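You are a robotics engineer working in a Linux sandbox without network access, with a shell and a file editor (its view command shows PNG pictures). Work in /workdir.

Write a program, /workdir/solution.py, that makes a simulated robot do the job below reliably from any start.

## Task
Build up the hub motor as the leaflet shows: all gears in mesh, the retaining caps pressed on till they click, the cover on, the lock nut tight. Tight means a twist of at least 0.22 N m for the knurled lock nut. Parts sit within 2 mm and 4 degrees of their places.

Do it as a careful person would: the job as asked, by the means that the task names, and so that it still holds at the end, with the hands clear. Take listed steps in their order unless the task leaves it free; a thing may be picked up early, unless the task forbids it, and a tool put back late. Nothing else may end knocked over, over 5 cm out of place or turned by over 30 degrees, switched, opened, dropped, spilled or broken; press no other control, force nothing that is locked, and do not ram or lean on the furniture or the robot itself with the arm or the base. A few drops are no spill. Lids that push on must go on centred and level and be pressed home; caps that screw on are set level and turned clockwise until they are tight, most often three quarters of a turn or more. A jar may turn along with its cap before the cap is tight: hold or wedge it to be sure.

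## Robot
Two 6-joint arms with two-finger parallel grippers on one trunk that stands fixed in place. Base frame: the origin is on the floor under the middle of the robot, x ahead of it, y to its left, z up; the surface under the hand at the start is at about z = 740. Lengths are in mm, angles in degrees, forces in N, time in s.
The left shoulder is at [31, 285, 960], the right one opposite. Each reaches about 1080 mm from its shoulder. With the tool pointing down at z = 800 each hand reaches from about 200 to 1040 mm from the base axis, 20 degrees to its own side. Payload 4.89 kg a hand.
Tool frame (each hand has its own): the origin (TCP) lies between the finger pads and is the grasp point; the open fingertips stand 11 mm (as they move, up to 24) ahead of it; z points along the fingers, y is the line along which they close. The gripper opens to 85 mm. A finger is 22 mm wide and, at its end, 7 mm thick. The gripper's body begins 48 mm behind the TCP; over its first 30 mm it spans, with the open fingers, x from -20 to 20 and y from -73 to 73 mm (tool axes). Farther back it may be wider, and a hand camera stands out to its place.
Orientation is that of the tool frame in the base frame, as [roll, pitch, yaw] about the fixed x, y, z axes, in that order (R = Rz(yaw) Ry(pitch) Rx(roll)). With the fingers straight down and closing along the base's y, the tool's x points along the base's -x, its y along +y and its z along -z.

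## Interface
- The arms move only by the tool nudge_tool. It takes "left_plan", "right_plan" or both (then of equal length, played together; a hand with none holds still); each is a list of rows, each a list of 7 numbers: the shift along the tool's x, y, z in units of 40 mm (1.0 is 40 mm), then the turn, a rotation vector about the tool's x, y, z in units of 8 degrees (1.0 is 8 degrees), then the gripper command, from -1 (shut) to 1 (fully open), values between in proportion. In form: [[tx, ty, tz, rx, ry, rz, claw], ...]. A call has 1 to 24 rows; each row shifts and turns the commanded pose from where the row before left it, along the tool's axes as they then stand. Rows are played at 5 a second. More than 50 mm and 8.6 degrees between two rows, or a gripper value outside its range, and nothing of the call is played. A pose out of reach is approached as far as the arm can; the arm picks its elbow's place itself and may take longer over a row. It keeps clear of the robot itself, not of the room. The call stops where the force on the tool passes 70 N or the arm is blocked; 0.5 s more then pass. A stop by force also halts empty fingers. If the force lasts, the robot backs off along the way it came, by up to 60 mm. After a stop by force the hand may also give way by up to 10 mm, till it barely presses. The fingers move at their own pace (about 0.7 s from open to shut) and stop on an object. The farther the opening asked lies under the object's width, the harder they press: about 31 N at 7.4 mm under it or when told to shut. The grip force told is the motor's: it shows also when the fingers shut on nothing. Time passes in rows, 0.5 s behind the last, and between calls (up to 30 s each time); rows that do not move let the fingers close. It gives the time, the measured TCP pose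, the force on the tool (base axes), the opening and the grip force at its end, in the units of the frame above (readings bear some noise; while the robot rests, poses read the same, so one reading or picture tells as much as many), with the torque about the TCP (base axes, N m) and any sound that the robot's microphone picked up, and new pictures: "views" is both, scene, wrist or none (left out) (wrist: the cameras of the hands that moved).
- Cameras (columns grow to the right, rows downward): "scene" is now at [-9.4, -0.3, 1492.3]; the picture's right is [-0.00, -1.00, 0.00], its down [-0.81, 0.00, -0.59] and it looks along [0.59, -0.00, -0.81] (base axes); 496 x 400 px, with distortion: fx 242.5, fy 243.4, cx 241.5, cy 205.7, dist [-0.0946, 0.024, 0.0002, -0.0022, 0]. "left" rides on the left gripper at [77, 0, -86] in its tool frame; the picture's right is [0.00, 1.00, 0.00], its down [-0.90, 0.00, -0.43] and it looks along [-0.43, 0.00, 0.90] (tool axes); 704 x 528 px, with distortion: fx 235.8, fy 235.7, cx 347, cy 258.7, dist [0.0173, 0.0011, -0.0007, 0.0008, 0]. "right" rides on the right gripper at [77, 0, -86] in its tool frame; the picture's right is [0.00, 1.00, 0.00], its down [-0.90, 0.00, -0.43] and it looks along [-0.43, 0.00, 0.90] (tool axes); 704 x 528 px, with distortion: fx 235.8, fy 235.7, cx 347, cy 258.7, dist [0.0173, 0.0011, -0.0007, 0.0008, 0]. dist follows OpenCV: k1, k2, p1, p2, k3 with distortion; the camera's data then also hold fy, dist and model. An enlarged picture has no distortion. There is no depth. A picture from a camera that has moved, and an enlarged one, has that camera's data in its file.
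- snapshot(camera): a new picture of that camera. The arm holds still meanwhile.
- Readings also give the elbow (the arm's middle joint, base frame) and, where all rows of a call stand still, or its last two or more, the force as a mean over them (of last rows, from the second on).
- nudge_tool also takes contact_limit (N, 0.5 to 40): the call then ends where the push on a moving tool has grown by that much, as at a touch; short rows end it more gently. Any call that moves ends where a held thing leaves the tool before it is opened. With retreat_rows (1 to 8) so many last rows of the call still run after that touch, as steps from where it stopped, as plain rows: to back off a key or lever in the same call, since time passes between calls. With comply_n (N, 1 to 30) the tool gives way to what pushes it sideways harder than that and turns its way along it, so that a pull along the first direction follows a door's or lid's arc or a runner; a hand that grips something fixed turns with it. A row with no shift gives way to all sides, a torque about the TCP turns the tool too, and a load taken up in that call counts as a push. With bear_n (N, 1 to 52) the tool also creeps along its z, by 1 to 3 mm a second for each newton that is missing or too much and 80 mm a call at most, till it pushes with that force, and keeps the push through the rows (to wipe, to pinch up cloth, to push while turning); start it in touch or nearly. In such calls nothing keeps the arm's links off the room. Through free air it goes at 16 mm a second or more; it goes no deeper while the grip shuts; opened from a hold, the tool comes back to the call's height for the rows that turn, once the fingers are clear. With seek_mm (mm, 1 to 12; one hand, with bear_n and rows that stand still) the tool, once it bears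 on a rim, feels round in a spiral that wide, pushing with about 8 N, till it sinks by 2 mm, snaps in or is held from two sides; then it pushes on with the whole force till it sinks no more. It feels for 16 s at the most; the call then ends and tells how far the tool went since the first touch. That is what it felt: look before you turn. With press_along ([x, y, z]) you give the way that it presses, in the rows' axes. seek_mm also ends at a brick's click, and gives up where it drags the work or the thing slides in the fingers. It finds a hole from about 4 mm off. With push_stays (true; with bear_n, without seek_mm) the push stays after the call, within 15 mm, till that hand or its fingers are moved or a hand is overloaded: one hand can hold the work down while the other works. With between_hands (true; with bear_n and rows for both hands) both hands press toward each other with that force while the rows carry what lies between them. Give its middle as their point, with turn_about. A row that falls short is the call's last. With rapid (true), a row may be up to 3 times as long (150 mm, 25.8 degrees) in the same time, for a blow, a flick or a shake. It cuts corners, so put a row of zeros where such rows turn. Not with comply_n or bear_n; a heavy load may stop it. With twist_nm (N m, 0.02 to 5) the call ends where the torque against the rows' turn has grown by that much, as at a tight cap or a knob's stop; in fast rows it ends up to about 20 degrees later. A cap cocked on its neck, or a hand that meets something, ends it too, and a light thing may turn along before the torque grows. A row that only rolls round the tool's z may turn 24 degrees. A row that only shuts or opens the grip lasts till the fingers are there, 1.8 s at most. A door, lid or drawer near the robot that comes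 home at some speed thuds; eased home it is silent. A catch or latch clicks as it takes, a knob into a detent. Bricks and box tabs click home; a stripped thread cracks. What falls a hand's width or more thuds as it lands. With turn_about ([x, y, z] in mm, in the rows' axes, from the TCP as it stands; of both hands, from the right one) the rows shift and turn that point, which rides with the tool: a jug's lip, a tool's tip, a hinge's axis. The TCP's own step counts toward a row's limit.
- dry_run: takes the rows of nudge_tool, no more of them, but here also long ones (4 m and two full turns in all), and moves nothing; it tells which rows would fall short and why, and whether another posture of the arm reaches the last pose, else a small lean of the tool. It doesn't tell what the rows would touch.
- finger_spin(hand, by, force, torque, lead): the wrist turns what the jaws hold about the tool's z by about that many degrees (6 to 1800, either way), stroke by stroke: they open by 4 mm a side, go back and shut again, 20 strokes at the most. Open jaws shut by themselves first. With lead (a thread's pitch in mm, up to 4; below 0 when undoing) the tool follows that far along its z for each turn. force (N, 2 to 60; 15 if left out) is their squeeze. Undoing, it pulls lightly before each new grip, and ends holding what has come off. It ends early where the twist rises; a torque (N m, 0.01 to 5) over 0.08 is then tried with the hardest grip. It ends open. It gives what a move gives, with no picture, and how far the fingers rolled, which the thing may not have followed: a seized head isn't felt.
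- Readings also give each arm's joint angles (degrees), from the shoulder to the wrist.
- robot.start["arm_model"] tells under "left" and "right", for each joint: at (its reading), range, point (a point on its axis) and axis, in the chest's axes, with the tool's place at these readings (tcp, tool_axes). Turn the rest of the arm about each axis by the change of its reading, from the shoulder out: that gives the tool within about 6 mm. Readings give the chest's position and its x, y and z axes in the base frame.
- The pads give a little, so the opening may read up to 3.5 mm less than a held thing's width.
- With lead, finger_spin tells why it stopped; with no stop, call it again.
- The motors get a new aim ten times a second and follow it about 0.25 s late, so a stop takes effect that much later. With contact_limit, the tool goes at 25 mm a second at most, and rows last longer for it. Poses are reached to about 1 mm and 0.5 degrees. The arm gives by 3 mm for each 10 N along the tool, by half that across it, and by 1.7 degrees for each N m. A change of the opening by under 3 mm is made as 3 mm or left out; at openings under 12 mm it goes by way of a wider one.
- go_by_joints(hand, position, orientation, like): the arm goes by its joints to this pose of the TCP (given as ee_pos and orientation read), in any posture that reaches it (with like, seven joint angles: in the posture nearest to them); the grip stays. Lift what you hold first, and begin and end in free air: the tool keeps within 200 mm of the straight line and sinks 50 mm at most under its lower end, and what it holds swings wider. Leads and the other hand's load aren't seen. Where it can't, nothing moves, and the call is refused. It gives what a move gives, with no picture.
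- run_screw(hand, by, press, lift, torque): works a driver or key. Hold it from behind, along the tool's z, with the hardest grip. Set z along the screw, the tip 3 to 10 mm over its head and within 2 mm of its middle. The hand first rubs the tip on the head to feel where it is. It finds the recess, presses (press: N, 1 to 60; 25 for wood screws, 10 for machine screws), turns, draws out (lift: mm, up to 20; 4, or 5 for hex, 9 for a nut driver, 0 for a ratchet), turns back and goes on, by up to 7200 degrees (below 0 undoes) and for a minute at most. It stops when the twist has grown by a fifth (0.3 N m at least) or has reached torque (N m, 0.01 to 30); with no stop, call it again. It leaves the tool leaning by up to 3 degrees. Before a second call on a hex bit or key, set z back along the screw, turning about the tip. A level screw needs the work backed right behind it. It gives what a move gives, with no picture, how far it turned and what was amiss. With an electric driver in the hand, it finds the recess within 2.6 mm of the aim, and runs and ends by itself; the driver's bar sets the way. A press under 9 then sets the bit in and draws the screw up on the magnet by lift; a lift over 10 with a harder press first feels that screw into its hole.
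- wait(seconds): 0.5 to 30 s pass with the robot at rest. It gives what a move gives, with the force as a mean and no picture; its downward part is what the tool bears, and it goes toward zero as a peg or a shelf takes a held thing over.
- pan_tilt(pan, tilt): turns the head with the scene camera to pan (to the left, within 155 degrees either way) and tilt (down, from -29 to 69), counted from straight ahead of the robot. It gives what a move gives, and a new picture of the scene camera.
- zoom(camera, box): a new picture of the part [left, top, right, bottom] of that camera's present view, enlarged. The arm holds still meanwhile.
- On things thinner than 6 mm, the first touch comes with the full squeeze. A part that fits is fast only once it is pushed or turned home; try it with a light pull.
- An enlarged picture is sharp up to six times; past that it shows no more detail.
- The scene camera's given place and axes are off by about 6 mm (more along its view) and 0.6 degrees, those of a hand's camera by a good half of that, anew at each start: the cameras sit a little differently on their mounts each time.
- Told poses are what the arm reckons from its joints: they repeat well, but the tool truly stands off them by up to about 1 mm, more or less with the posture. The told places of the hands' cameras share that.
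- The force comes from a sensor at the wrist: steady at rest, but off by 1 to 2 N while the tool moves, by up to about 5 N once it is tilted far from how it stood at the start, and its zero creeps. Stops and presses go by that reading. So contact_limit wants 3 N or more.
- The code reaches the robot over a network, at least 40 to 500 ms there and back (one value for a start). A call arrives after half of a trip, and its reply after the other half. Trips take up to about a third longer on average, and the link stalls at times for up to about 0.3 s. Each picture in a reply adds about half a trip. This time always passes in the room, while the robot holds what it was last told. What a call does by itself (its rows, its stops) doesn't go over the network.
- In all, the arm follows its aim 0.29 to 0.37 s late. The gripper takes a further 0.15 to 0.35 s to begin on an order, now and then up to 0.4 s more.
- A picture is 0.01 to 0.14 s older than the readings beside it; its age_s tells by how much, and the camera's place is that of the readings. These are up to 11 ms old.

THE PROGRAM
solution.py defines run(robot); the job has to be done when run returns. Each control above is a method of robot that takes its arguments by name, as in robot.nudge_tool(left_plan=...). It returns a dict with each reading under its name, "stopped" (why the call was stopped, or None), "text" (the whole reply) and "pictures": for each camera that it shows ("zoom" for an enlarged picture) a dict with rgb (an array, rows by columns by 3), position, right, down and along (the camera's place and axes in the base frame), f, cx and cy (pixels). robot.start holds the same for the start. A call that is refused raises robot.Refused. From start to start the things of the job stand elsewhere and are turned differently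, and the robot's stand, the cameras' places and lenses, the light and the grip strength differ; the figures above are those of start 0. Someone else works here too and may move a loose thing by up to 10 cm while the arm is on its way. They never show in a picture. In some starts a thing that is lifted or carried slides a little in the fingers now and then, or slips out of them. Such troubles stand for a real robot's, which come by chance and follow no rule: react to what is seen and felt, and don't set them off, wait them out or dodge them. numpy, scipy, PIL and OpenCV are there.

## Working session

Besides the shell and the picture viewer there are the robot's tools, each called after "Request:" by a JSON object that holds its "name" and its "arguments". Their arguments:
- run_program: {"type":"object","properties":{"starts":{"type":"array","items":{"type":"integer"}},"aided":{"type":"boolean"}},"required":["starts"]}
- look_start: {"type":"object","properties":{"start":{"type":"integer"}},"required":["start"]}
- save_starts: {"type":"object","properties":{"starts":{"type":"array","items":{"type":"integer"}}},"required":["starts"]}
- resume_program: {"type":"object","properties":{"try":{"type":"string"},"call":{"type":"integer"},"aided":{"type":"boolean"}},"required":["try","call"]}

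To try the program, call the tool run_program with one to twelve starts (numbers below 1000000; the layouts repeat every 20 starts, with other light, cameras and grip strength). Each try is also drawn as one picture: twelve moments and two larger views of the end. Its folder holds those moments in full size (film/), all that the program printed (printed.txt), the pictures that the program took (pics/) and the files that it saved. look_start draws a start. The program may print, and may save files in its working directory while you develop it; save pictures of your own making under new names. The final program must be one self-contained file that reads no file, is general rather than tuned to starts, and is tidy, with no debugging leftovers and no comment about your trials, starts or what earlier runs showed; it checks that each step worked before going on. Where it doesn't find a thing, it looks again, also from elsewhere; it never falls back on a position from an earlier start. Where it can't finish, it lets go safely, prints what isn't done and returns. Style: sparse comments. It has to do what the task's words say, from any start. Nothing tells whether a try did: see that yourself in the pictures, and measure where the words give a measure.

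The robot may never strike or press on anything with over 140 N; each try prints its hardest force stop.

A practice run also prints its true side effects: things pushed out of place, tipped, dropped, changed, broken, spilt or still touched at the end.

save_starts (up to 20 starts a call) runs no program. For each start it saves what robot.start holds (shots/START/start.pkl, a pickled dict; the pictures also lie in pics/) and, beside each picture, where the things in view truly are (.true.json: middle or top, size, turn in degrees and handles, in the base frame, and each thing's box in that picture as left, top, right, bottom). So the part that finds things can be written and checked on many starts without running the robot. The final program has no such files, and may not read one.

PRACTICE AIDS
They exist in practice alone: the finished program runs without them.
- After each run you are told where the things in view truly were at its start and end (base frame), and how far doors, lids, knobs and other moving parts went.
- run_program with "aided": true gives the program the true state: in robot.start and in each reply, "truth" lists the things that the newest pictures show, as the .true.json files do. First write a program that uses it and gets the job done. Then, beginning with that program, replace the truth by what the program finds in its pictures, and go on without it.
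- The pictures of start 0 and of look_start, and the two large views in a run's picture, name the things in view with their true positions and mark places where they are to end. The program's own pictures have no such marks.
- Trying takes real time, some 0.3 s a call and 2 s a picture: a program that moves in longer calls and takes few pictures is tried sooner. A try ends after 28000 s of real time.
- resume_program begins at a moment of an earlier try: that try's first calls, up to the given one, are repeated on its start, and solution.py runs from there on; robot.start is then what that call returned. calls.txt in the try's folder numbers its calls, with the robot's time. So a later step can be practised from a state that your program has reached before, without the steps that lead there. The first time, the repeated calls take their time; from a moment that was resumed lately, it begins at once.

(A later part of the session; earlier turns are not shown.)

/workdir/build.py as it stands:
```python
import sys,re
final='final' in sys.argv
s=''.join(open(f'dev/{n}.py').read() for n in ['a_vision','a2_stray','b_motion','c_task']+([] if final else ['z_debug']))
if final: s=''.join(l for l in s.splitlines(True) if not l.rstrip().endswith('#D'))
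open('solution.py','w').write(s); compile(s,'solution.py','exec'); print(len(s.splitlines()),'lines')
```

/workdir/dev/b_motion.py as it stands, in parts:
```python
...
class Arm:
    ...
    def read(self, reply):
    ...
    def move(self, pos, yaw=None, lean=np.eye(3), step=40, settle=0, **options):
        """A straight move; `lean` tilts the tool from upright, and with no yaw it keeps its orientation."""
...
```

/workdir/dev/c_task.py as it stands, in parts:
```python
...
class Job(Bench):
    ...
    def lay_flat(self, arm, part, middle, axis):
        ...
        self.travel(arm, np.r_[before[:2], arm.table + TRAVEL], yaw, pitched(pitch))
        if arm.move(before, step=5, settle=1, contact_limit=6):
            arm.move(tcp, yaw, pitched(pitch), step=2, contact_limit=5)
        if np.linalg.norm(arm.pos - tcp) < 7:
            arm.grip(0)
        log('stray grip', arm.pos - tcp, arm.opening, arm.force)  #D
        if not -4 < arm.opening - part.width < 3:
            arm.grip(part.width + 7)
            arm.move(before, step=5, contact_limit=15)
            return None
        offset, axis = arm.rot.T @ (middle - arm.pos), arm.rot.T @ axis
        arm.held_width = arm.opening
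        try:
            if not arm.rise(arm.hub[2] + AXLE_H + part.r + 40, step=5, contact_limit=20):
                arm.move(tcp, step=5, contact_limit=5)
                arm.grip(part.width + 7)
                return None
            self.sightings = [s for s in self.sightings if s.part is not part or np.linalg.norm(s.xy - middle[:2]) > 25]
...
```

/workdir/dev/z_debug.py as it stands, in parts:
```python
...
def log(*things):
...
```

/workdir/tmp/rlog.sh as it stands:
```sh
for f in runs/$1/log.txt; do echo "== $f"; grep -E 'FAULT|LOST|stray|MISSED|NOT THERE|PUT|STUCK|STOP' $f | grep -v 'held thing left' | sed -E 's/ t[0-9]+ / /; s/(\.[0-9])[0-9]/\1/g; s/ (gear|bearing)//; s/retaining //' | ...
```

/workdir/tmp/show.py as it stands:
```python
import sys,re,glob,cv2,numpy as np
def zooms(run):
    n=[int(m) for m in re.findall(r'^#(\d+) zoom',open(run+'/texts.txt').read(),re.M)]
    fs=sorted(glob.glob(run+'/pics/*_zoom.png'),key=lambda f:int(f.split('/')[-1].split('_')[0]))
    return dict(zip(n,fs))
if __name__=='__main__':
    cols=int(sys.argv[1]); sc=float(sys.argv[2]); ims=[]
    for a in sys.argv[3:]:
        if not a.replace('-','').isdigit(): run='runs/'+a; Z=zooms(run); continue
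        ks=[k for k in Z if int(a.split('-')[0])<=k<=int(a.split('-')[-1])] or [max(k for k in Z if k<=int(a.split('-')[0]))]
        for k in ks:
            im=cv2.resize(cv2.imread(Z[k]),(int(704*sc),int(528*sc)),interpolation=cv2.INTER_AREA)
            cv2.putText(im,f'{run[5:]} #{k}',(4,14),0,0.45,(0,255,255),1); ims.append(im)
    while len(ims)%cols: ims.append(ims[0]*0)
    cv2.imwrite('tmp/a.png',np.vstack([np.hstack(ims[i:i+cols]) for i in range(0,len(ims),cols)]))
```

```bash
cd /workdir && bash tmp/rlog.sh '019_start64' 60 | sed -n '8,$p' | grep -v 'sank and' | cut -c1-130;  bash tmp/rlog.sh '019_start77' 60 | cut -c1-130
```

```text
#267 FAULT 3 ball hub [-11.5 39.5 41.3]
#286 stray ball [-11.7 38.7] [3.3 26.2 10.9] [1.0 -0.0 -0.0] 0.6 true [-2.   1.2 -0.2] tilt 90
#286 stray grasp 21.1 [611.5 -24.2 839.9] 0.3 0 55.0
#289 stray grip [-0.8 0.9 39.6] 28.9 [-0.5 0.9 0.2]
#301 stray ball [-11.7 38.7] [3.1 26.2 11.2] [1.0 0.0 -0.0] 0.6 true [-1.8  1.2 -0.5] tilt 90
#301 stray grasp 21.2 [624.8 -22.2 837.5] 8.3 15 55.0
#306 stray grip [1.6 1.0 6.8] 0.0 [0.8 0.0 8.8]
#318 stray ball [-11.7 38.7] [0.5 28.3 11.4] [0.9 -0.3 -0.0] 0.6 true [-2.3  0.1 -0.7] tilt 90
#318 stray grasp 12.0 [592.7 -10.9 833.1] 144.6 60 -28.3
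#322 stray grip [-9.0 6.5 6.3] 29.2 [-2.9 -2.1 -0.5]
#335 stray ball [-11.7 38.7] [-50.7 -18.4 2.5] [-0.8 -0.3 0.3] 0.3 true [49.  46.8  8.2] tilt 90
#344 stray ball [0.0 0.0] [0.5 28.1 10.5] [0.9 -0.3 -0.0] 0.6 true [-2.3  0.3  0.2] tilt 90
#344 stray grasp 13.5 [591.9 -13.7 831.6] 152.6 45 -35.0
#348 stray grip [-5.5 2.4 7.1] 29.2 [-1.3 -1.9 -0.2]
#361 stray ball [0.0 0.0] [0.5 27.9 11.1] [0.9 -0.3 -0.0] 0.6 true [-2.3  0.5 -0.3] tilt 90
#361 stray grasp 13.5 [597.3 -15.7 836.5] -31.3 -30 55.0
#367 stray grip [-9.6 -4.3 7.0] 9.0 [-11.6 -7.3 4.6]
#379 stray ball [0.0 0.0] [-3.7 24.8 11.0] [-0.9 -0.2 0.0] 0.5 true [-1.9  0.6 -0.2] tilt 90
#379 stray grasp 22.3 [597.5 -26.5 839.0] 8.5 -15 55.0
#382 stray grip [-8.0 -0.6 39.8] 28.9 [-1.2 0.6 0.0]
#384 STOP right stopped in row 3 (right hand): the force on the tool passed its limit at 70 N (the readings are from after the sto
#394 stray ball [0.0 0.0] [-13.5 46.9 2.1] [0.3 -0.9 -0.0] 0.3 true [  7.8 -21.5   8.6] tilt 90
#448 PUT BACK
#535 stray ball [0.0 0.0] [14.9 23.6 11.2] [-0.9 -0.2 0.0] 0.5 true [-1.7  0.7 -0.4] tilt 90
#535 stray grasp 10.4 [626.3 -25.2 840.1] 23.7 0 55.0
#540 stray grip [-0.2 -0.0 7.0] 0.0 [-1.4 -0.1 11.0]
#552 stray ball [0.0 0.0] [15.6 23.3 10.6] [-0.9 -0.3 -0.0] 0.5 true [-2.3  1.1  0.1] tilt 90
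#552 stray grasp 11.6 [629.0 -23.4 839.5] 31.7 30 -35.0
#557 stray grip [-0.5 0.7 1.7] 19.5 [-0.2 -0.3 3.3]
#558 LOST stray
#570 stray ball [15.3 23.3] [10.6 23.7 11.0] [-0.9 0.1 -0.0] 0.6 true [-2.3  0.7 -0.2] tilt 90
#570 stray grasp 15.9 [636.6 -29.2 832.1] -8.0 45 -35.0
#575 stray grip [14.1 -1.6 15.1] 28.9 [-0.4 -0.9 1.6]
#587 stray ball [15.3 23.3] [10.4 23.6 11.1] [-0.9 0.1 -0.0] 0.6 true [-2.1  0.8 -0.3] tilt 90
#587 stray grasp 16.5 [633.8 -29.0 834.7] -8.0 30 -35.0
#592 stray grip [7.1 -1.5 14.1] 29.2 [-0.6 -0.5 1.8]
#604 stray ball [15.3 23.3] [19.5 -45.9 2.9] [-0.3 0.9 -0.0] 0.3 true [ 9.7 46.4  2.8] tilt 0
#613 stray ball [62.2 -69.2] [42.7 -27.2 8.0] [-0.8 0.5 -0.0] 0.3 true [-13.5  27.6  -2.2] tilt 0
#622 stray ball [164.3 -255.1] [163.6 -256.0 -55.4] [-0.0 0.0 1.0] 0.3 true [-134.4  256.4   61.3] tilt 0
#631 stray ball [-23.6 339.7] [-23.6 339.4 -57.0] [0.1 -0.1 0.9] 0.3 true [   8.1 -312.3   63.3] tilt 0
#640 stray ball [85.5 -250.1] [89.4 -254.4 -50.3] [-0.9 0.0 -0.3] 0.3 true [-60.1 254.9  56.1] tilt 0
#649 stray ball [114.3 46.0] [113.7 45.1 -55.0] [0.0 0.0 1.0] 0.3 true [-84.5 -44.8  60.8] tilt 0
#658 stray ball [-116.6 -374.9] [-115.4 -373.3 -53.3] [-0.6 0.1 0.7] 0.3 true [144.7 373.7  59.1] tilt 0
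#667 stray ball [75.5 -172.6] [75.2 -173.1 -55.5] [-0.0 0.0 1.0] 0.3 true [-46.  173.6  61.3] tilt 0
#676 stray ball [-16.9 -187.6] [-19.2 -191.2 -53.2] [-0.6 -0.0 0.7] 0.3 true [ 48.5 191.7  59. ] tilt 0
#685 stray ball [114.0 159.6] [114.4 163.3 -28.5] [-0.4 -0.3 0.8] 0.3 true [-104.  -139.2   39.8] tilt 90
== runs/019_start77/log.txt
#140 FAULT 1 sun over [-0.5 -1.1 79.5]
#181 FAULT 2 ball hub [38.4 -9.1 41.0]
#200 stray ball [38.4 -9.0] [23.8 -11.6 11.0] [-0.6 -0.7 -0.0] 0.5 true [ 0.1 -0.3 -0. ] tilt 90
#200 stray grasp 14.7 [596.6 3.5 826.3] 42.5 60 -29.9
#205 stray grip [9.1 7.1 7.6] 29.2 [-0.9 0.3 0.5]
#218 stray ball [38.4 -9.0] [23.6 -11.7 10.8] [0.6 0.7 -0.0] 0.5 true [ 0.3 -0.3  0.1] tilt 90
#218 stray grasp 20.8 [587.6 -4.3 837.8] 42.5 15 55.0
#223 stray grip [-0.7 2.9 7.0] 8.1 [-4.7 6.3 7.1]
#235 stray ball [38.4 -9.0] [23.0 -11.5 10.8] [0.3 0.9 -0.0] 0.5 true [-0.1  0.5  0.2] tilt 90
#235 stray grasp 18.7 [575.0 -32.0 829.2] -101.4 45 -35.0
#240 stray grip [-0.5 -7.0 8.6] 29.2 [0.7 0.2 2.9]
#252 stray ball [38.4 -9.0] [45.9 -20.9 3.7] [-0.9 0.3 -0.1] 0.3 true [-23.   10.    7.2] tilt 90
#261 stray ball [0.0 0.0] [23.1 -11.6 11.0] [0.3 0.9 -0.0] 0.5 true [-0.2  0.7 -0.1] tilt 90
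#261 stray grasp 18.3 [576.1 -27.3 834.4] -101.4 30 -35.0
#267 stray grip [-0.9 -3.9 5.8] 0.0 [-1.2 -1.6 4.9]
#279 stray ball [0.0 0.0] [24.3 -8.3 10.8] [-0.7 -0.7 0.0] 0.4 true [-0.4  0.4  0.1] tilt 90
#279 stray grasp 16.2 [586.4 -4.0 833.6] 34.7 0 55.0
#283 stray grip [0.2 -0.8 9.6] 29.2 [-0.5 -0.2 1.9]
#295 stray ball [0.0 0.0] [24.3 -8.1 10.6] [0.7 0.7 -0.0] 0.4 true [-0.4  0.2  0.3] tilt 90
#295 stray grasp 17.5 [591.7 -0.1 835.8] 34.7 30 55.0
#300 stray grip [1.7 3.7 5.1] 8.5 [-0.7 2.0 1.8]
#313 stray ball [0.0 0.0] [21.3 -45.3 4.3] [-0.4 0.9 -0.0] 0.3 true [ 5.6 35.4  6.6] tilt 90
#348 STOP right stopped in row 5 (right hand): it sank and bears again, or is held from two sides; the commanded pose is now the m
#367 PUT BACK
#408 STOP right stopped in row 5 (right hand): it sank and bears again, or is held from two sides; the commanded pose is now the m
#416 STOP right stopped in row 5 (right hand): it sank and bears again, or is held from two sides; the commanded pose is now the m
#432 STOP right stopped in row 5 (right hand): it sank and bears again, or is held from two sides; the commanded pose is now the m
#434 PUT BACK
#501 PUT BACK
#569 PUT BACK
#609 STOP right stopped in row 5 (right hand): it sank and bears again, or is held from two sides; the commanded pose is now the m
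#639 FAULT 3 ball way planet gear [40.0 -275.6 -20.8]
#653 stray ball [40.4 -276.0] [38.8 -307.5 -55.9] [-0.0 0.0 1.0] 0.7 true [ 0.1  0.6 -0. ] tilt 180
#724 stray ball [0.0 0.0] [21.8 -28.5 11.0] [0.0 -1.0 0.0] 0.6 None
#724 stray grasp 5.8 [579.7 -37.6 832.6] -78.7 45 -35.0
#730 stray grip [0.7 -4.5 5.3] 0.0 [1.2 0.1 1.9]
#742 stray ball [0.0 0.0] [22.1 -16.8 10.9] [-0.8 -0.5 0.0] 0.5 None
#742 stray grasp 19.6 [584.8 -13.4 838.7] 26.2 15 55.0
#747 stray grip [-1.0 5.1 3.5] 17.8 [-1.6 13.5 3.6]
#759 stray ball [0.0 0.0] [21.2 -14.6 11.1] [-0.6 -0.7 0.0] 0.5 None
#759 stray grasp 21.1 [579.8 -11.5 839.9] 50.4 0 55.0
#762 stray grip [0.4 -0.3 40.8] 29.2 [0.2 -0.1 2.1]
#774 stray ball [0.0 0.0] [-44.7 -21.3 5.0] [-0.9 -0.4 0.0] 0.3 None
#783 stray ball [62.3 -68.4] [21.4 -14.2 11.0] [-0.6 -0.7 0.0] 0.5 None
#783 stray grasp 21.4 [574.1 -19.7 838.8] 58.4 -15 55.0
#786 stray grip [-3.6 -6.6 38.2] 28.9 [1.2 -1.0 1.6]
#799 stray ball [62.3 -68.4] [21.6 -14.4 11.0] [-0.6 -0.7 0.0] 0.6 None
#799 stray grasp 22.9 [569.3 -28.0 834.4] 58.4 -30 55.0
#803 stray grip [-3.2 -5.8 11.4] 28.9 [2.9 -1.3 0.6]
#816 stray ball [62.3 -68.4] [21.5 -14.3 11.4] [-0.6 -0.7 0.0] 0.5 None
#816 stray grasp 22.6 [573.8 -19.6 839.2] -125.5 15 -35.0
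#820 stray grip [-3.4 -6.1 38.7] 29.6 [1.2 -0.3 1.6]
#832 stray ball [62.3 -68.4] [47.0 -13.7 6.8] [-0.9 0.4 0.0] 0.3 None
#841 stray ball [-69.6 -60.2] [-68.0 -26.0 -50.9] [-0.9 -0.3 0.0] 0.3 None
#850 stray ball [-69.6 56.1] [-18.5 46.8 7.3] [0.3 -0.9 -0.0] 0.3 None
#859 stray ball [-202.1 -115.2] [-200.9 -116.6 -53.5] [-0.5 -0.3 0.7] 0.3 None
#868 stray ball [46.6 340.0] [46.7 339.8 -58.3] [-0.0 0.0 1.0] 0.3 None
#877 stray ball [164.8 32.1] [237.6 76.2 -25.8] [-0.9 0.3 -0.1] 0.3 None
#886 stray ball [132.3 172.1] [131.9 177.3 -29.1] [0.2 -0.3 0.8] 0.3 None
#895 stray ball [29.8 -140.4] [30.4 -140.4 -55.3] [-0.0 0.0 1.0] 0.3 None
```

```bash
cd /workdir && python3 - <<'E'
s=open('dev/c_task.py').read()
a="            arm.move(before, step=5, contact_limit=15)\n"
assert a in s
s=s.replace(a,"            arm.move(arm.pos + before - tcp, step=5, contact_limit=15)\n")
open('dev/c_task.py','w').write(s)
E
python3 build.py
```

```text
1282 lines
```

Request:
{"name": "run_program", "arguments": {"starts": [100,101,102,103,104,105,106,107,108,109,110,111]}}

```text
start 100: the program ran to its end; ended at 1081 s after 638 calls; force stops 0; side effects: none; picture: runs/020_start100/film.png
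truly, at the start (base frame, mm): ring gear middle [424.0, 107.0, 746.0], turned -1.0 degrees; sun gear middle [438.0, 304.0, 749.0], turned 56.0 degrees; ball bearing middle [674.0, 48.0, 746.0], turned 105.0 degrees; planet gear middle [661.0, -352.0, 747.0], turned -86.0 degrees; ball bearing middle [431.0, 14.0, 746.0], turned -29.0 degrees; planet gear middle [722.0, -102.0, 747.0], turned -79.0 degrees; ball bearing middle [417.0, -95.0, 746.0], turned 53.0 degrees; planet gear middle [696.0, -30.0, 747.0], turned 156.0 degrees; side cover middle [690.0, 166.0, 760.0], turned -89.0 degrees; retaining cap middle [499.0, -309.0, 744.0], turned 130.0 degrees; retaining cap middle [563.0, -135.0, 744.0], turned -41.0 degrees; retaining cap middle [698.0, -267.0, 744.0], turned -16.0 degrees; knurled lock nut middle [460.0, 384.0, 746.0], turned 40.0 degrees; battery cell middle [591.0, -720.0, 781.0], turned -90.0 degrees
truly, at the end (base frame, mm): ring gear middle [556.0, 0.0, 808.0], turned 49.0 degrees; sun gear middle [556.0, 0.0, 811.0], turned 59.0 degrees; ball bearing middle [588.0, 0.0, 808.0], turned 102.0 degrees; planet gear middle [540.0, -27.0, 809.0], turned -82.0 degrees; ball bearing middle [540.0, 27.0, 808.0], turned -51.0 degrees; planet gear middle [541.0, 27.0, 809.0], turned -83.0 degrees; ball bearing middle [540.0, -27.0, 808.0], turned 49.0 degrees; planet gear middle [588.0, 0.0, 809.0], turned 172.0 degrees; side cover middle [556.0, 0.0, 825.0], turned -89.0 degrees; retaining cap middle [540.0, 27.0, 821.0], turned 131.0 degrees; retaining cap middle [588.0, 0.0, 821.0], turned 13.0 degrees; retaining cap middle [540.0, -27.0, 821.0], turned -16.0 degrees; knurled lock nut middle [556.0, 0.0, 852.0], turned 28.0 degrees; battery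 cell middle [541.0, -720.0, 781.0], turned -90.0 degrees; battery cell middle [591.0, -720.0, 781.0], turned -90.0 degrees; battery cell middle [541.0, -770.0, 781.0], turned -90.0 degrees
The hub motor is built up.

start 101: the program ran to its end; ended at 1418 s after 693 calls; force stops 0; side effects: none; picture: runs/020_start101/film.png
truly, at the start (base frame, mm): ring gear middle [479.0, 21.0, 746.0], turned -107.0 degrees; sun gear middle [601.0, 221.0, 749.0], turned 173.0 degrees; ball bearing middle [723.0, -218.0, 746.0], turned -124.0 degrees; planet gear middle [799.0, 5.0, 747.0], turned 97.0 degrees; ball bearing middle [717.0, -290.0, 746.0], turned 143.0 degrees; planet gear middle [786.0, -232.0, 747.0], turned 57.0 degrees; ball bearing middle [768.0, -386.0, 746.0], turned 19.0 degrees; planet gear middle [542.0, -203.0, 747.0], turned -110.0 degrees; side cover middle [767.0, 163.0, 760.0], turned -68.0 degrees; retaining cap middle [481.0, -274.0, 744.0], turned 79.0 degrees; retaining cap middle [497.0, -383.0, 744.0], turned -157.0 degrees; retaining cap middle [782.0, -66.0, 744.0], turned -27.0 degrees; knurled lock nut middle [666.0, 307.0, 746.0], turned -170.0 degrees; leaflet middle [975.0, -34.0, 873.0], turned -88.0 degrees
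truly, at the end (base frame, mm): ring gear middle [656.0, -50.0, 808.0], turned -109.0 degrees; sun gear middle [656.0, -50.0, 811.0], turned -178.0 degrees; ball bearing middle [640.0, -23.0, 808.0], turned -126.0 degrees; planet gear middle [640.0, -77.0, 809.0], turned 52.0 degrees; ball bearing middle [640.0, -77.0, 808.0], turned 142.0 degrees; planet gear middle [688.0, -50.0, 809.0], turned 51.0 degrees; ball bearing middle [688.0, -50.0, 808.0], turned 20.0 degrees; planet gear middle [640.0, -23.0, 809.0], turned -114.0 degrees; side cover middle [657.0, -50.0, 825.0], turned -63.0 degrees; retaining cap middle [688.0, -50.0, 821.0], turned 4.0 degrees; knurled lock nut middle [656.0, -50.0, 852.0], turned 179.0 degrees
The hub motor is built up.

start 102: the program ran to its end; ended at 1210 s after 651 calls; force stops 0; side effects: none; picture: runs/020_start102/film.png
truly, at the start (base frame, mm): ring gear middle [454.0, 121.0, 746.0], turned 80.0 degrees; sun gear middle [709.0, 40.0, 749.0], turned 143.0 degrees; ball bearing middle [502.0, -344.0, 746.0], turned 32.0 degrees; planet gear middle [373.0, -151.0, 747.0], turned -4.0 degrees; ball bearing middle [681.0, -39.0, 746.0], turned -68.0 degrees; planet gear middle [473.0, -277.0, 747.0], turned 89.0 degrees; ball bearing middle [496.0, -141.0, 746.0], turned -16.0 degrees; planet gear middle [590.0, -158.0, 747.0], turned 26.0 degrees; side cover middle [746.0, 298.0, 760.0], turned -143.0 degrees; retaining cap middle [653.0, -237.0, 744.0], turned 48.0 degrees; retaining cap middle [650.0, -136.0, 744.0], turned -108.0 degrees; retaining cap middle [697.0, -298.0, 744.0], turned -142.0 degrees; knurled lock nut middle [358.0, 244.0, 746.0], turned 20.0 degrees; leaflet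 middle [880.0, -59.0, 873.0], turned -89.0 degrees
truly, at the end (base frame, mm): ring gear middle [556.0, 0.0, 808.0], turned 115.0 degrees; sun gear middle [557.0, 0.0, 811.0], turned 134.0 degrees; ball bearing middle [540.0, 27.0, 808.0], turned 31.0 degrees; planet gear middle [541.0, 28.0, 809.0], turned -3.0 degrees; ball bearing middle [540.0, -27.0, 808.0], turned -12.0 degrees; planet gear middle [540.0, -27.0, 809.0], turned 85.0 degrees; ball bearing middle [588.0, 0.0, 808.0], turned -15.0 degrees; planet gear middle [588.0, 0.0, 809.0], turned 25.0 degrees; side cover middle [556.0, 0.0, 825.0], turned -143.0 degrees; retaining cap middle [540.0, 27.0, 821.0], turned 49.0 degrees; retaining cap middle [588.0, 0.0, 821.0], turned -107.0 degrees; retaining cap middle [540.0, -27.0, 821.0], turned -142.0 degrees; knurled lock nut middle [556.0, 0.0, 852.0], turned 9.0 degrees; battery cell middle [541.0, -720.0, 781.0], turned -90.0 degrees; battery cell middle [591.0, -720.0, 781.0], turned -90.0 degrees; battery cell middle [541.0, -770.0, 781.0], turned -90.0 degrees
The hub motor is built up.

start 103: the program ran to its end; ended at 1369 s after 652 calls; force stops 0; side effects: none; picture: runs/020_start103/film.png
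truly, at the start (base frame, mm): ring gear middle [549.0, 60.0, 746.0], turned -100.0 degrees; sun gear middle [654.0, 198.0, 749.0], turned -77.0 degrees; ball bearing middle [366.0, -86.0, 746.0], turned -148.0 degrees; planet gear middle [428.0, -31.0, 747.0], turned -67.0 degrees; ball bearing middle [515.0, -468.0, 746.0], turned -25.0 degrees; planet gear middle [680.0, -438.0, 747.0], turned -152.0 degrees; ball bearing middle [680.0, -131.0, 746.0], turned 91.0 degrees; planet gear middle [648.0, -231.0, 747.0], turned -71.0 degrees; side cover middle [375.0, 143.0, 760.0], turned -19.0 degrees; retaining cap middle [682.0, 22.0, 744.0], turned -150.0 degrees; retaining cap middle [393.0, -301.0, 744.0], turned 31.0 degrees; retaining cap middle [455.0, -223.0, 744.0], turned 20.0 degrees; knurled lock nut middle [676.0, 96.0, 746.0], turned 103.0 degrees; leaflet middle [878.0, -150.0, 873.0], turned -90.0 degrees
truly, at the end (base frame, mm): ring gear middle [556.0, -100.0, 808.0], turned -120.0 degrees; sun gear middle [556.0, -100.0, 811.0], turned -81.0 degrees; ball bearing middle [540.0, -73.0, 808.0], turned -147.0 degrees; planet gear middle [540.0, -73.0, 809.0], turned -67.0 degrees; ball bearing middle [540.0, -127.0, 808.0], turned -19.0 degrees; planet gear middle [540.0, -127.0, 809.0], turned -157.0 degrees; ball bearing middle [588.0, -100.0, 808.0], turned 81.0 degrees; planet gear middle [588.0, -100.0, 809.0], turned -67.0 degrees; side cover middle [556.0, -100.0, 825.0], turned -19.0 degrees; retaining cap middle [588.0, -100.0, 821.0], turned -146.0 degrees; retaining cap middle [540.0, -127.0, 821.0], turned 29.0 degrees; retaining cap middle [540.0, -73.0, 821.0], turned 38.0 degrees; knurled lock nut middle [556.0, -100.0, 852.0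], turned 92.0 degrees
The hub motor is built up.

start 104: the program ran to its end; ended at 1120 s after 603 calls; force stops 0; side effects: none; picture: runs/020_start104/film.png
truly, at the start (base frame, mm): ring gear middle [428.0, 6.0, 746.0], turned 149.0 degrees; sun gear middle [360.0, 171.0, 749.0], turned 25.0 degrees; ball bearing middle [736.0, -159.0, 746.0], turned -44.0 degrees; planet gear middle [719.0, -4.0, 747.0], turned -66.0 degrees; ball bearing middle [639.0, -373.0, 746.0], turned -172.0 degrees; planet gear middle [681.0, -222.0, 747.0], turned 160.0 degrees; ball bearing middle [687.0, -133.0, 746.0], turned -93.0 degrees; planet gear middle [770.0, -305.0, 747.0], turned -8.0 degrees; side cover middle [717.0, 112.0, 760.0], turned -82.0 degrees; retaining cap middle [692.0, -303.0, 744.0], turned -69.0 degrees; retaining cap middle [491.0, -423.0, 744.0], turned -126.0 degrees; retaining cap middle [587.0, -241.0, 744.0], turned 103.0 degrees; knurled lock nut middle [582.0, 290.0, 746.0], turned -122.0 degrees
truly, at the end (base frame, mm): ring gear middle [606.0, -50.0, 808.0], turned 147.0 degrees; sun gear middle [606.0, -50.0, 811.0], turned 17.0 degrees; ball bearing middle [638.0, -50.0, 808.0], turned -45.0 degrees; planet gear middle [590.0, -77.0, 809.0], turned -67.0 degrees; ball bearing middle [590.0, -77.0, 808.0], turned -171.0 degrees; planet gear middle [638.0, -50.0, 809.0], turned 160.0 degrees; ball bearing middle [590.0, -23.0, 808.0], turned -99.0 degrees; planet gear middle [590.0, -23.0, 809.0], turned -7.0 degrees; side cover middle [606.0, -50.0, 825.0], turned -82.0 degrees; retaining cap middle [590.0, -22.0, 821.0], turned -72.0 degrees; retaining cap middle [590.0, -77.0, 821.0], turned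 -128.0 degrees; retaining cap middle [638.0, -50.0, 821.0], turned 102.0 degrees; knurled lock nut middle [606.0, -50.0, 852.0], turned -163.0 degrees; battery cell middle [591.0, -770.0, 781.0], turned -90.0 degrees
The hub motor is built up.

start 105: the program ran to its end; ended at 1074 s after 604 calls; force stops 0; side effects: none; picture: runs/020_start105/film.png
truly, at the start (base frame, mm): ring gear middle [517.0, 60.0, 746.0], turned 151.0 degrees; sun gear middle [617.0, 190.0, 749.0], turned 60.0 degrees; ball bearing middle [757.0, -190.0, 746.0], turned 103.0 degrees; planet gear middle [680.0, -302.0, 747.0], turned -66.0 degrees; ball bearing middle [587.0, -234.0, 746.0], turned -169.0 degrees; planet gear middle [800.0, -18.0, 747.0], turned 157.0 degrees; ball bearing middle [656.0, -157.0, 746.0], turned 37.0 degrees; planet gear middle [755.0, -387.0, 747.0], turned 26.0 degrees; side cover middle [761.0, 179.0, 760.0], turned -178.0 degrees; retaining cap middle [784.0, -333.0, 744.0], turned 0.0 degrees; retaining cap middle [498.0, -343.0, 744.0], turned 119.0 degrees; retaining cap middle [555.0, -305.0, 744.0], turned -120.0 degrees; knurled lock nut middle [551.0, 217.0, 746.0], turned -129.0 degrees
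truly, at the end (base frame, mm): ring gear middle [656.0, -50.0, 808.0], turned 169.0 degrees; sun gear middle [656.0, -50.0, 811.0], turned 59.0 degrees; ball bearing middle [640.0, -23.0, 808.0], turned 103.0 degrees; planet gear middle [641.0, -23.0, 809.0], turned -67.0 degrees; ball bearing middle [640.0, -77.0, 808.0], turned -170.0 degrees; planet gear middle [687.0, -50.0, 809.0], turned 158.0 degrees; ball bearing middle [687.0, -50.0, 808.0], turned -46.0 degrees; planet gear middle [641.0, -77.0, 809.0], turned 24.0 degrees; side cover middle [656.0, -50.0, 825.0], turned -178.0 degrees; retaining cap middle [688.0, -50.0, 821.0], turned -1.0 degrees; retaining cap middle [640.0, -77.0, 821.0], turned 117.0 degrees; retaining cap middle [640.0, -23.0, 821.0], turned -119.0 degrees; knurled lock nut middle [656.0, -50.0, 852.0], turned -137.0 degrees
The hub motor is built up.

start 106: the program ran to its end; ended at 1245 s after 639 calls; force stops 0; side effects: none; picture: runs/020_start106/film.png
truly, at the start (base frame, mm): ring gear middle [308.0, 177.0, 746.0], turned -64.0 degrees; sun gear middle [451.0, 301.0, 749.0], turned -12.0 degrees; ball bearing middle [506.0, -88.0, 746.0], turned -66.0 degrees; planet gear middle [385.0, -204.0, 747.0], turned 24.0 degrees; ball bearing middle [613.0, -266.0, 746.0], turned -67.0 degrees; planet gear middle [709.0, -156.0, 747.0], turned -126.0 degrees; ball bearing middle [619.0, -174.0, 746.0], turned -123.0 degrees; planet gear middle [594.0, -72.0, 747.0], turned -100.0 degrees; side cover middle [751.0, 408.0, 760.0], turned -178.0 degrees; retaining cap middle [701.0, -57.0, 744.0], turned 145.0 degrees; retaining cap middle [696.0, 10.0, 744.0], turned 131.0 degrees; retaining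 cap middle [685.0, 168.0, 744.0], turned -2.0 degrees; knurled lock nut middle [591.0, -12.0, 746.0], turned -162.0 degrees; battery cell middle [591.0, -620.0, 781.0], turned -90.0 degrees; battery cell middle [541.0, -620.0, 781.0], turned -90.0 degrees; battery cell middle [591.0, -670.0, 781.0], turned -90.0 degrees
truly, at the end (base frame, mm): ring gear middle [556.0, 100.0, 808.0], turned -65.0 degrees; sun gear middle [556.0, 101.0, 811.0], turned -20.0 degrees; ball bearing middle [587.0, 100.0, 808.0], turned -64.0 degrees; planet gear middle [540.0, 73.0, 809.0], turned 24.0 degrees; ball bearing middle [540.0, 73.0, 808.0], turned -70.0 degrees; planet gear middle [540.0, 128.0, 809.0], turned -127.0 degrees; ball bearing middle [540.0, 128.0, 808.0], turned -123.0 degrees; planet gear middle [587.0, 100.0, 809.0], turned -68.0 degrees; side cover middle [556.0, 100.0, 825.0], turned -178.0 degrees; retaining cap middle [540.0, 73.0, 821.0], turned 141.0 degrees; retaining cap middle [540.0, 127.0, 821.0], turned 131.0 degrees; retaining cap middle [587.0, 100.0, 821.0], turned -4.0 degrees; knurled lock nut middle [556.0, 100.0, 852.0], turned 95.0 degrees; battery cell middle [541.0, -620.0, 781.0], turned -90.0 degrees; battery cell middle [591.0, -620.0, 781.0], turned -90.0 degrees; battery cell middle [541.0, -670.0, 781.0], turned -90.0 degrees
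The hub motor is built up.

start 107: the program ran to its end; ended at 1092 s after 597 calls; force stops 0; side effects: none; picture: runs/020_start107/film.png
truly, at the start (base frame, mm): ring gear middle [403.0, 178.0, 746.0], turned 9.0 degrees; sun gear middle [646.0, 109.0, 749.0], turned 153.0 degrees; ball bearing middle [452.0, 62.0, 746.0], turned -8.0 degrees; planet gear middle [647.0, -197.0, 747.0], turned -79.0 degrees; ball bearing middle [701.0, -292.0, 746.0], turned -122.0 degrees; planet gear middle [755.0, -228.0, 747.0], turned -101.0 degrees; ball bearing middle [721.0, -100.0, 746.0], turned 97.0 degrees; planet gear middle [452.0, -204.0, 747.0], turned 32.0 degrees; side cover middle [746.0, 231.0, 760.0], turned 74.0 degrees; retaining cap middle [447.0, -132.0, 744.0], turned 80.0 degrees; retaining cap middle [779.0, -333.0, 744.0], turned -123.0 degrees; retaining cap middle [504.0, -407.0, 744.0], turned -75.0 degrees; knurled lock nut middle [702.0, 61.0, 746.0], turned 10.0 degrees
truly, at the end (base frame, mm): ring gear middle [606.0, -50.0, 808.0], turned 11.0 degrees; sun gear middle [606.0, -50.0, 811.0], turned 157.0 degrees; ball bearing middle [590.0, -77.0, 808.0], turned -5.0 degrees; planet gear middle [638.0, -50.0, 809.0], turned -68.0 degrees; ball bearing middle [590.0, -23.0, 808.0], turned -123.0 degrees; planet gear middle [590.0, -77.0, 809.0], turned -95.0 degrees; ball bearing middle [638.0, -50.0, 808.0], turned 98.0 degrees; planet gear middle [590.0, -22.0, 809.0], turned 40.0 degrees; side cover middle [606.0, -49.0, 825.0], turned 74.0 degrees; retaining cap middle [590.0, -22.0, 821.0], turned 79.0 degrees; retaining cap middle [638.0, -50.0, 821.0], turned -123.0 degrees; retaining cap middle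 [590.0, -77.0, 821.0], turned -75.0 degrees; knurled lock nut middle [606.0, -50.0, 852.0], turned -10.0 degrees; battery cell middle [591.0, -770.0, 781.0], turned -90.0 degrees
The hub motor is built up.

start 108: the program ran to its end; ended at 1366 s after 791 calls; force stops 1, the hardest at 70 N; side effects: none; picture: runs/020_start108/film.png
truly, at the start (base frame, mm): ring gear middle [440.0, 208.0, 746.0], turned 108.0 degrees; sun gear middle [496.0, 375.0, 749.0], turned 16.0 degrees; ball bearing middle [588.0, -247.0, 746.0], turned -122.0 degrees; planet gear middle [643.0, -158.0, 747.0], turned 99.0 degrees; ball bearing middle [790.0, -285.0, 746.0], turned 165.0 degrees; planet gear middle [717.0, -68.0, 747.0], turned -99.0 degrees; ball bearing middle [629.0, -98.0, 746.0], turned -34.0 degrees; planet gear middle [692.0, 81.0, 747.0], turned 82.0 degrees; side cover middle [667.0, 243.0, 760.0], turned -105.0 degrees; retaining cap middle [495.0, -111.0, 744.0], turned 58.0 degrees; retaining cap middle [540.0, -162.0, 744.0], turned -148.0 degrees; retaining cap middle [570.0, -101.0, 744.0], turned 72.0 degrees; knurled lock nut middle [650.0, 375.0, 746.0], turned 85.0 degrees; leaflet middle [881.0, 0.0, 873.0], turned -90.0 degrees
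truly, at the end (base frame, mm): ring gear middle [556.0, 50.0, 808.0], turned 131.0 degrees; sun gear middle [556.0, 50.0, 811.0], turned 19.0 degrees; ball bearing middle [540.0, 23.0, 808.0], turned -120.0 degrees; planet gear middle [540.0, 23.0, 809.0], turned 98.0 degrees; ball bearing middle [588.0, 50.0, 808.0], turned 159.0 degrees; planet gear middle [540.0, 78.0, 809.0], turned -98.0 degrees; ball bearing middle [540.0, 77.0, 808.0], turned -51.0 degrees; planet gear middle [588.0, 50.0, 809.0], turned 83.0 degrees; side cover middle [556.0, 50.0, 825.0], turned -105.0 degrees; retaining cap middle [540.0, 77.0, 821.0], turned 60.0 degrees; retaining cap middle [540.0, 23.0, 821.0], turned -149.0 degrees; retaining cap middle [588.0, 50.0, 821.0], turned 73.0 degrees; knurled lock nut middle [556.0, 50.0, 852.0], turned 70.0 degrees; battery cell middle [541.0, -670.0, 781.0], turned -90.0 degrees; battery cell middle [591.0, -670.0, 781.0], turned -90.0 degrees; battery cell middle [541.0, -720.0, 781.0], turned -90.0 degrees
The hub motor is built up.

start 109: the program ran to its end; ended at 1199 s after 613 calls; force stops 0; side effects: none; picture: runs/020_start109/film.png
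truly, at the start (base frame, mm): ring gear middle [486.0, 271.0, 746.0], turned -142.0 degrees; sun gear middle [622.0, 228.0, 749.0], turned 35.0 degrees; ball bearing middle [376.0, -17.0, 746.0], turned 78.0 degrees; planet gear middle [684.0, -207.0, 747.0], turned -147.0 degrees; ball bearing middle [622.0, -208.0, 746.0], turned -139.0 degrees; planet gear middle [389.0, 79.0, 747.0], turned 135.0 degrees; ball bearing middle [442.0, 143.0, 746.0], turned 90.0 degrees; planet gear middle [705.0, 24.0, 747.0], turned 147.0 degrees; side cover middle [640.0, 454.0, 760.0], turned -26.0 degrees; retaining cap middle [716.0, 82.0, 744.0], turned -71.0 degrees; retaining cap middle [464.0, -304.0, 744.0], turned 98.0 degrees; retaining cap middle [710.0, -149.0, 744.0], turned -165.0 degrees; knurled lock nut middle [661.0, 287.0, 746.0], turned 179.0 degrees
truly, at the end (base frame, mm): ring gear middle [556.0, 50.0, 808.0], turned -142.0 degrees; sun gear middle [556.0, 50.0, 811.0], turned 40.0 degrees; planet gear middle [540.0, 22.0, 809.0], turned -142.0 degrees; ball bearing middle [540.0, 23.0, 808.0], turned -126.0 degrees; ball bearing middle [588.0, 50.0, 808.0], turned 91.0 degrees; planet gear middle [588.0, 50.0, 809.0], turned 113.0 degrees; side cover middle [556.0, 50.0, 825.0], turned -26.0 degrees; retaining cap middle [588.0, 50.0, 821.0], turned -72.0 degrees; retaining cap middle [540.0, 77.0, 821.0], turned -164.0 degrees; knurled lock nut middle [556.0, 50.0, 852.0], turned 168.0 degrees; battery cell middle [541.0, -670.0, 781.0], turned -90.0 degrees; battery cell middle [591.0, -670.0, 781.0], turned -90.0 degrees; battery cell middle [541.0, -720.0, 781.0], turned -90.0 degrees; battery cell middle [591.0, -720.0, 781.0], turned -90.0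 degrees; cell block middle [566.0, -720.0, 752.0], turned -90.0 degrees; battery cell middle [541.0, -770.0, 781.0], turned -90.0 degrees
The hub motor is built up.

start 110: the program ran to its end; ended at 1053 s after 607 calls; force stops 0; side effects: none; picture: runs/020_start110/film.png
truly, at the start (base frame, mm): ring gear middle [385.0, 73.0, 746.0], turned -7.0 degrees; sun gear middle [663.0, 131.0, 749.0], turned -120.0 degrees; ball bearing middle [386.0, -75.0, 746.0], turned -48.0 degrees; planet gear middle [409.0, -255.0, 747.0], turned 123.0 degrees; ball bearing middle [665.0, -243.0, 746.0], turned -107.0 degrees; planet gear middle [649.0, -172.0, 747.0], turned -47.0 degrees; ball bearing middle [479.0, -170.0, 746.0], turned -50.0 degrees; planet gear middle [694.0, 42.0, 747.0], turned -114.0 degrees; side cover middle [644.0, 258.0, 760.0], turned -14.0 degrees; retaining cap middle [338.0, -99.0, 744.0], turned -5.0 degrees; retaining cap middle [598.0, -233.0, 744.0], turned 160.0 degrees; retaining cap middle [704.0, -316.0, 744.0], turned -103.0 degrees; knurled lock nut middle [792.0, 345.0, 746.0], turned -44.0 degrees
truly, at the end (base frame, mm): ring gear middle [556.0, 50.0, 808.0], turned -6.0 degrees; sun gear middle [556.0, 50.0, 811.0], turned -119.0 degrees; ball bearing middle [588.0, 50.0, 808.0], turned -46.0 degrees; planet gear middle [540.0, 23.0, 809.0], turned 127.0 degrees; ball bearing middle [540.0, 23.0, 808.0], turned -108.0 degrees; planet gear middle [540.0, 77.0, 809.0], turned -55.0 degrees; ball bearing middle [540.0, 77.0, 808.0], turned -52.0 degrees; planet gear middle [588.0, 50.0, 809.0], turned -113.0 degrees; side cover middle [557.0, 50.0, 825.0], turned -14.0 degrees; retaining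 cap middle [540.0, 77.0, 821.0], turned -4.0 degrees; retaining cap middle [588.0, 50.0, 821.0], turned 161.0 degrees; retaining cap middle [540.0, 23.0, 821.0], turned -103.0 degrees; knurled lock nut middle [556.0, 50.0, 852.0], turned -59.0 degrees; battery cell middle [541.0, -670.0, 781.0], turned -90.0 degrees; battery cell middle [591.0, -670.0, 781.0], turned -90.0 degrees; battery cell middle [541.0, -720.0, 781.0], turned -90.0 degrees
The hub motor is built up.

start 111: the program ran to its end; ended at 1399 s after 711 calls; force stops 0; side effects: none; picture: runs/020_start111/film.png
truly, at the start (base frame, mm): ring gear middle [578.0, 112.0, 746.0], turned 19.0 degrees; sun gear middle [701.0, 317.0, 749.0], turned 72.0 degrees; ball bearing middle [751.0, -337.0, 746.0], turned -21.0 degrees; planet gear middle [495.0, -204.0, 747.0], turned 55.0 degrees; ball bearing middle [752.0, -260.0, 746.0], turned -151.0 degrees; planet gear middle [611.0, -151.0, 747.0], turned 163.0 degrees; ball bearing middle [590.0, -214.0, 746.0], turned 20.0 degrees; planet gear middle [766.0, -32.0, 747.0], turned -44.0 degrees; side cover middle [764.0, 155.0, 760.0], turned -111.0 degrees; retaining cap middle [485.0, 6.0, 744.0], turned -43.0 degrees; retaining cap middle [751.0, -165.0, 744.0], turned -85.0 degrees; retaining cap middle [367.0, -277.0, 744.0], turned 155.0 degrees; knurled lock nut middle [534.0, 283.0, 746.0], turned -33.0 degrees; leaflet middle [925.0, -155.0, 873.0], turned -90.0 degrees
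truly, at the end (base frame, mm): ring gear middle [606.0, -49.0, 808.0], turned 87.0 degrees; sun gear middle [606.0, -49.0, 811.0], turned 79.0 degrees; ball bearing middle [590.0, -77.0, 808.0], turned -20.0 degrees; planet gear middle [590.0, -77.0, 809.0], turned 52.0 degrees; ball bearing middle [638.0, -50.0, 808.0], turned -154.0 degrees; planet gear middle [590.0, -22.0, 809.0], turned 8.0 degrees; ball bearing middle [590.0, -22.0, 808.0], turned 31.0 degrees; side cover middle [606.0, -50.0, 825.0], turned -111.0 degrees; retaining cap middle [590.0, -22.0, 821.0], turned -66.0 degrees; retaining cap middle [638.0, -50.0, 821.0], turned -84.0 degrees; retaining cap middle [590.0, -77.0, 821.0], turned 156.0 degrees; knurled lock nut middle [606.0, -50.0, 852.0], turned -35.0 degrees; battery cell middle [591.0, -770.0, 781.0], turned -90.0 degrees
The hub motor is built up.
```

```bash
cd /workdir && for f in runs/020_*/log.txt; do echo "== $f"; grep -E 'LOST|stray|MISSED|NOT THERE|PUT|STUCK|STOP|SLID|CAUGHT|SOUND' $f | grep -v -E "held thing left|snap" | sed -E 's/ t[0-9]+ / /; s/(\.[0-9])[0-9]/\1/g; s/ (gear|bearing)//; s/retaining //' | cut -c1-140 | head -24; done
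cat > tmp/precover.py <<'E'
import sys,re,glob
sys.path[:0]=['dev','tmp']
import cv2,numpy as np
from show import zooms
ims=[]
for run in sorted(glob.glob('runs/'+sys.argv[1])):
    Z=zooms(run); c=[int(re.match(r'#(\d+)',l)[1]) for l in open(run+'/log.txt') if 'inspect retaining' in l][-1]
    im=cv2.resize(cv2.imread(Z[c])[:, 88:616],(400,400)); cv2.putText(im,run.split('start')[1],(5,25),0,0.8,(255,255,255),2); ims.append(im)
while len(ims)%4: ims.append(0*ims[0])
cv2.imwrite('tmp/a.png',np.vstack([np.hstack(ims[i:i+4]) for i in range(0,len(ims),4)]))
E
python3 tmp/precover.py '020_*'
```

```text
== runs/020_start100/log.txt
#167 CAUGHT ball 0 12.3 [-0.4 0.2 -0.1]
#285 CAUGHT planet 0 3.4 [-1.4 -0.6 6.0]
== runs/020_start101/log.txt
#243 SLID ball [-0.1 0.0 2.2] [1.6 -0.0] 1.0
#503 LOST cap [-125.0 -260.6 -26.6]
#505 NOT THERE cap
#516 stray cap [-125.0 -260.6] [-144.2 -298.7 -58.0] [-0.0 -0.1 0.9] 0.8 None
#536 SLID cap [4.1 -0.4 1.3] [-2.7 9.0] 0.4
#537 PUT BACK
#594 LOST side cover [80.2 155.6 105.9]
#596 NOT THERE side cover
#605 stray side cover [80.2 155.6] [81.3 191.3 -42.9] [-0.0 0.0 1.0] 0.6 None
== runs/020_start102/log.txt
#177 CAUGHT ball 0 11.7 [-1.0 -0.6 -0.8]
#178 CAUGHT ball 1 2.1 [-4.4 -1.2 2.2]
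#179 STOP right stopped in row 5 (right hand): it sank and bears again, or is held from two sides; the commanded pose is now the measured on
#386 CAUGHT planet 0 3.0 [-1.2 -0.7 4.0]
#390 CAUGHT planet 0 7.2 [0.0 0.4 0.2]
#391 CAUGHT planet 1 7.4 [0.5 -0.2 0.4]
#393 CAUGHT planet 2 7.2 [0.0 0.1 -0.1]
== runs/020_start103/log.txt
#73 SLID ring [0.3 -0.0 6.0] [-0.1 1.8] 0.8
#372 LOST planet [23.0 -128.8 -19.9]
#374 NOT THERE planet
#385 stray planet [23.0 -128.8] [23.2 -126.5 -54.4] [0.0 0.1 0.9] 0.8 None
== runs/020_start104/log.txt
#166 CAUGHT ball 0 10.5 [-2.8 -0.1 -1.3]
#340 CAUGHT planet 0 3.5 [0.4 0.2 -1.1]
#573 CAUGHT lock nut 0 3.1 [-0.6 0.2 -0.3]
== runs/020_start105/log.txt
#250 CAUGHT ball 0 12.1 [-1.9 -2.3 1.3]
#251 CAUGHT ball 1 1.6 [-2.8 -5.7 2.1]
#252 STOP right stopped in row 5 (right hand): it sank and bears again, or is held from two sides; the commanded pose is now the measured on
#343 CAUGHT planet 0 1.3 [-0.6 3.1 0.9]
#388 CAUGHT planet 0 4.0 [-0.9 0.3 0.2]
== runs/020_start106/log.txt
== runs/020_start107/log.txt
#204 CAUGHT ball 0 13.8 [0.4 0.2 1.2]
#205 CAUGHT ball 1 13.8 [0.5 0.3 0.9]
#206 STOP right stopped in row 5 (right hand): it sank and bears again, or is held from two sides; the commanded pose is now the measured on
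#376 CAUGHT planet 0 2.6 [-1.2 -0.2 5.9]
#377 CAUGHT planet 1 2.5 [-2.8 -1.3 11.3]
#456 CAUGHT cap 0 1.3 [1.6 3.2 1.8]
#531 CAUGHT side cover 0 3.2 [-1.2 0.1 -2.7]
== runs/020_start108/log.txt
#286 CAUGHT planet 0 3.7 [-0.5 0.2 -0.5]
#295 STOP left stopped in row 6 (left hand): the force on the tool passed its limit at 70 N (the readings are from after the stop); the comm
#378 CAUGHT planet 0 3.5 [0.7 0.1 0.8]
#529 CAUGHT side cover 0 5.6 [-1.3 0.8 -2.6]
== runs/020_start109/log.txt
#304 CAUGHT planet 0 4.0 [0.5 0.1 0.1]
== runs/020_start110/log.txt
#216 CAUGHT ball 0 1.7 [1.1 2.9 1.1]
#298 CAUGHT planet 0 1.3 [0.0 -0.4 0.3]
== runs/020_start111/log.txt
#105 NOT THERE ring
#115 stray ring [0.9 -0.5] [-0.8 -2.6 6.2] [-0.0 -0.1 0.9] 0.7 None
#115 stray grasp -2.6 [553.1 -45.0 832.3] -97.6 0 -6.2
#121 stray grip [0.9 0.8 -0.0] 8.9 [1.6 1.2 0.6]
#126 stray laid [0.6 -0.0 -0.0] [-1.0 0.1 1.6] [0.0 0.0 1.0]
#137 stray ring [0.7 -290.0] [-1.0 -289.0 -55.7] [-0.0 -0.0 1.0] 0.8 None
#149 LOST ring [-0.7 -180.1 -21.5]
#151 NOT THERE ring
#161 stray ring [-0.7 -180.1] [0.4 -224.4 -56.4] [-0.0 -0.0 1.0] 0.8 None
#230 SLID sun [-0.0 -0.0 3.1] [-0.5 -0.0] 0.9
#476 SLID planet [-0.0 -0.0 1.8] [-0.2 0.0] 1.0
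#481 CAUGHT planet 0 2.7 [-0.1 -0.5 5.8]
```

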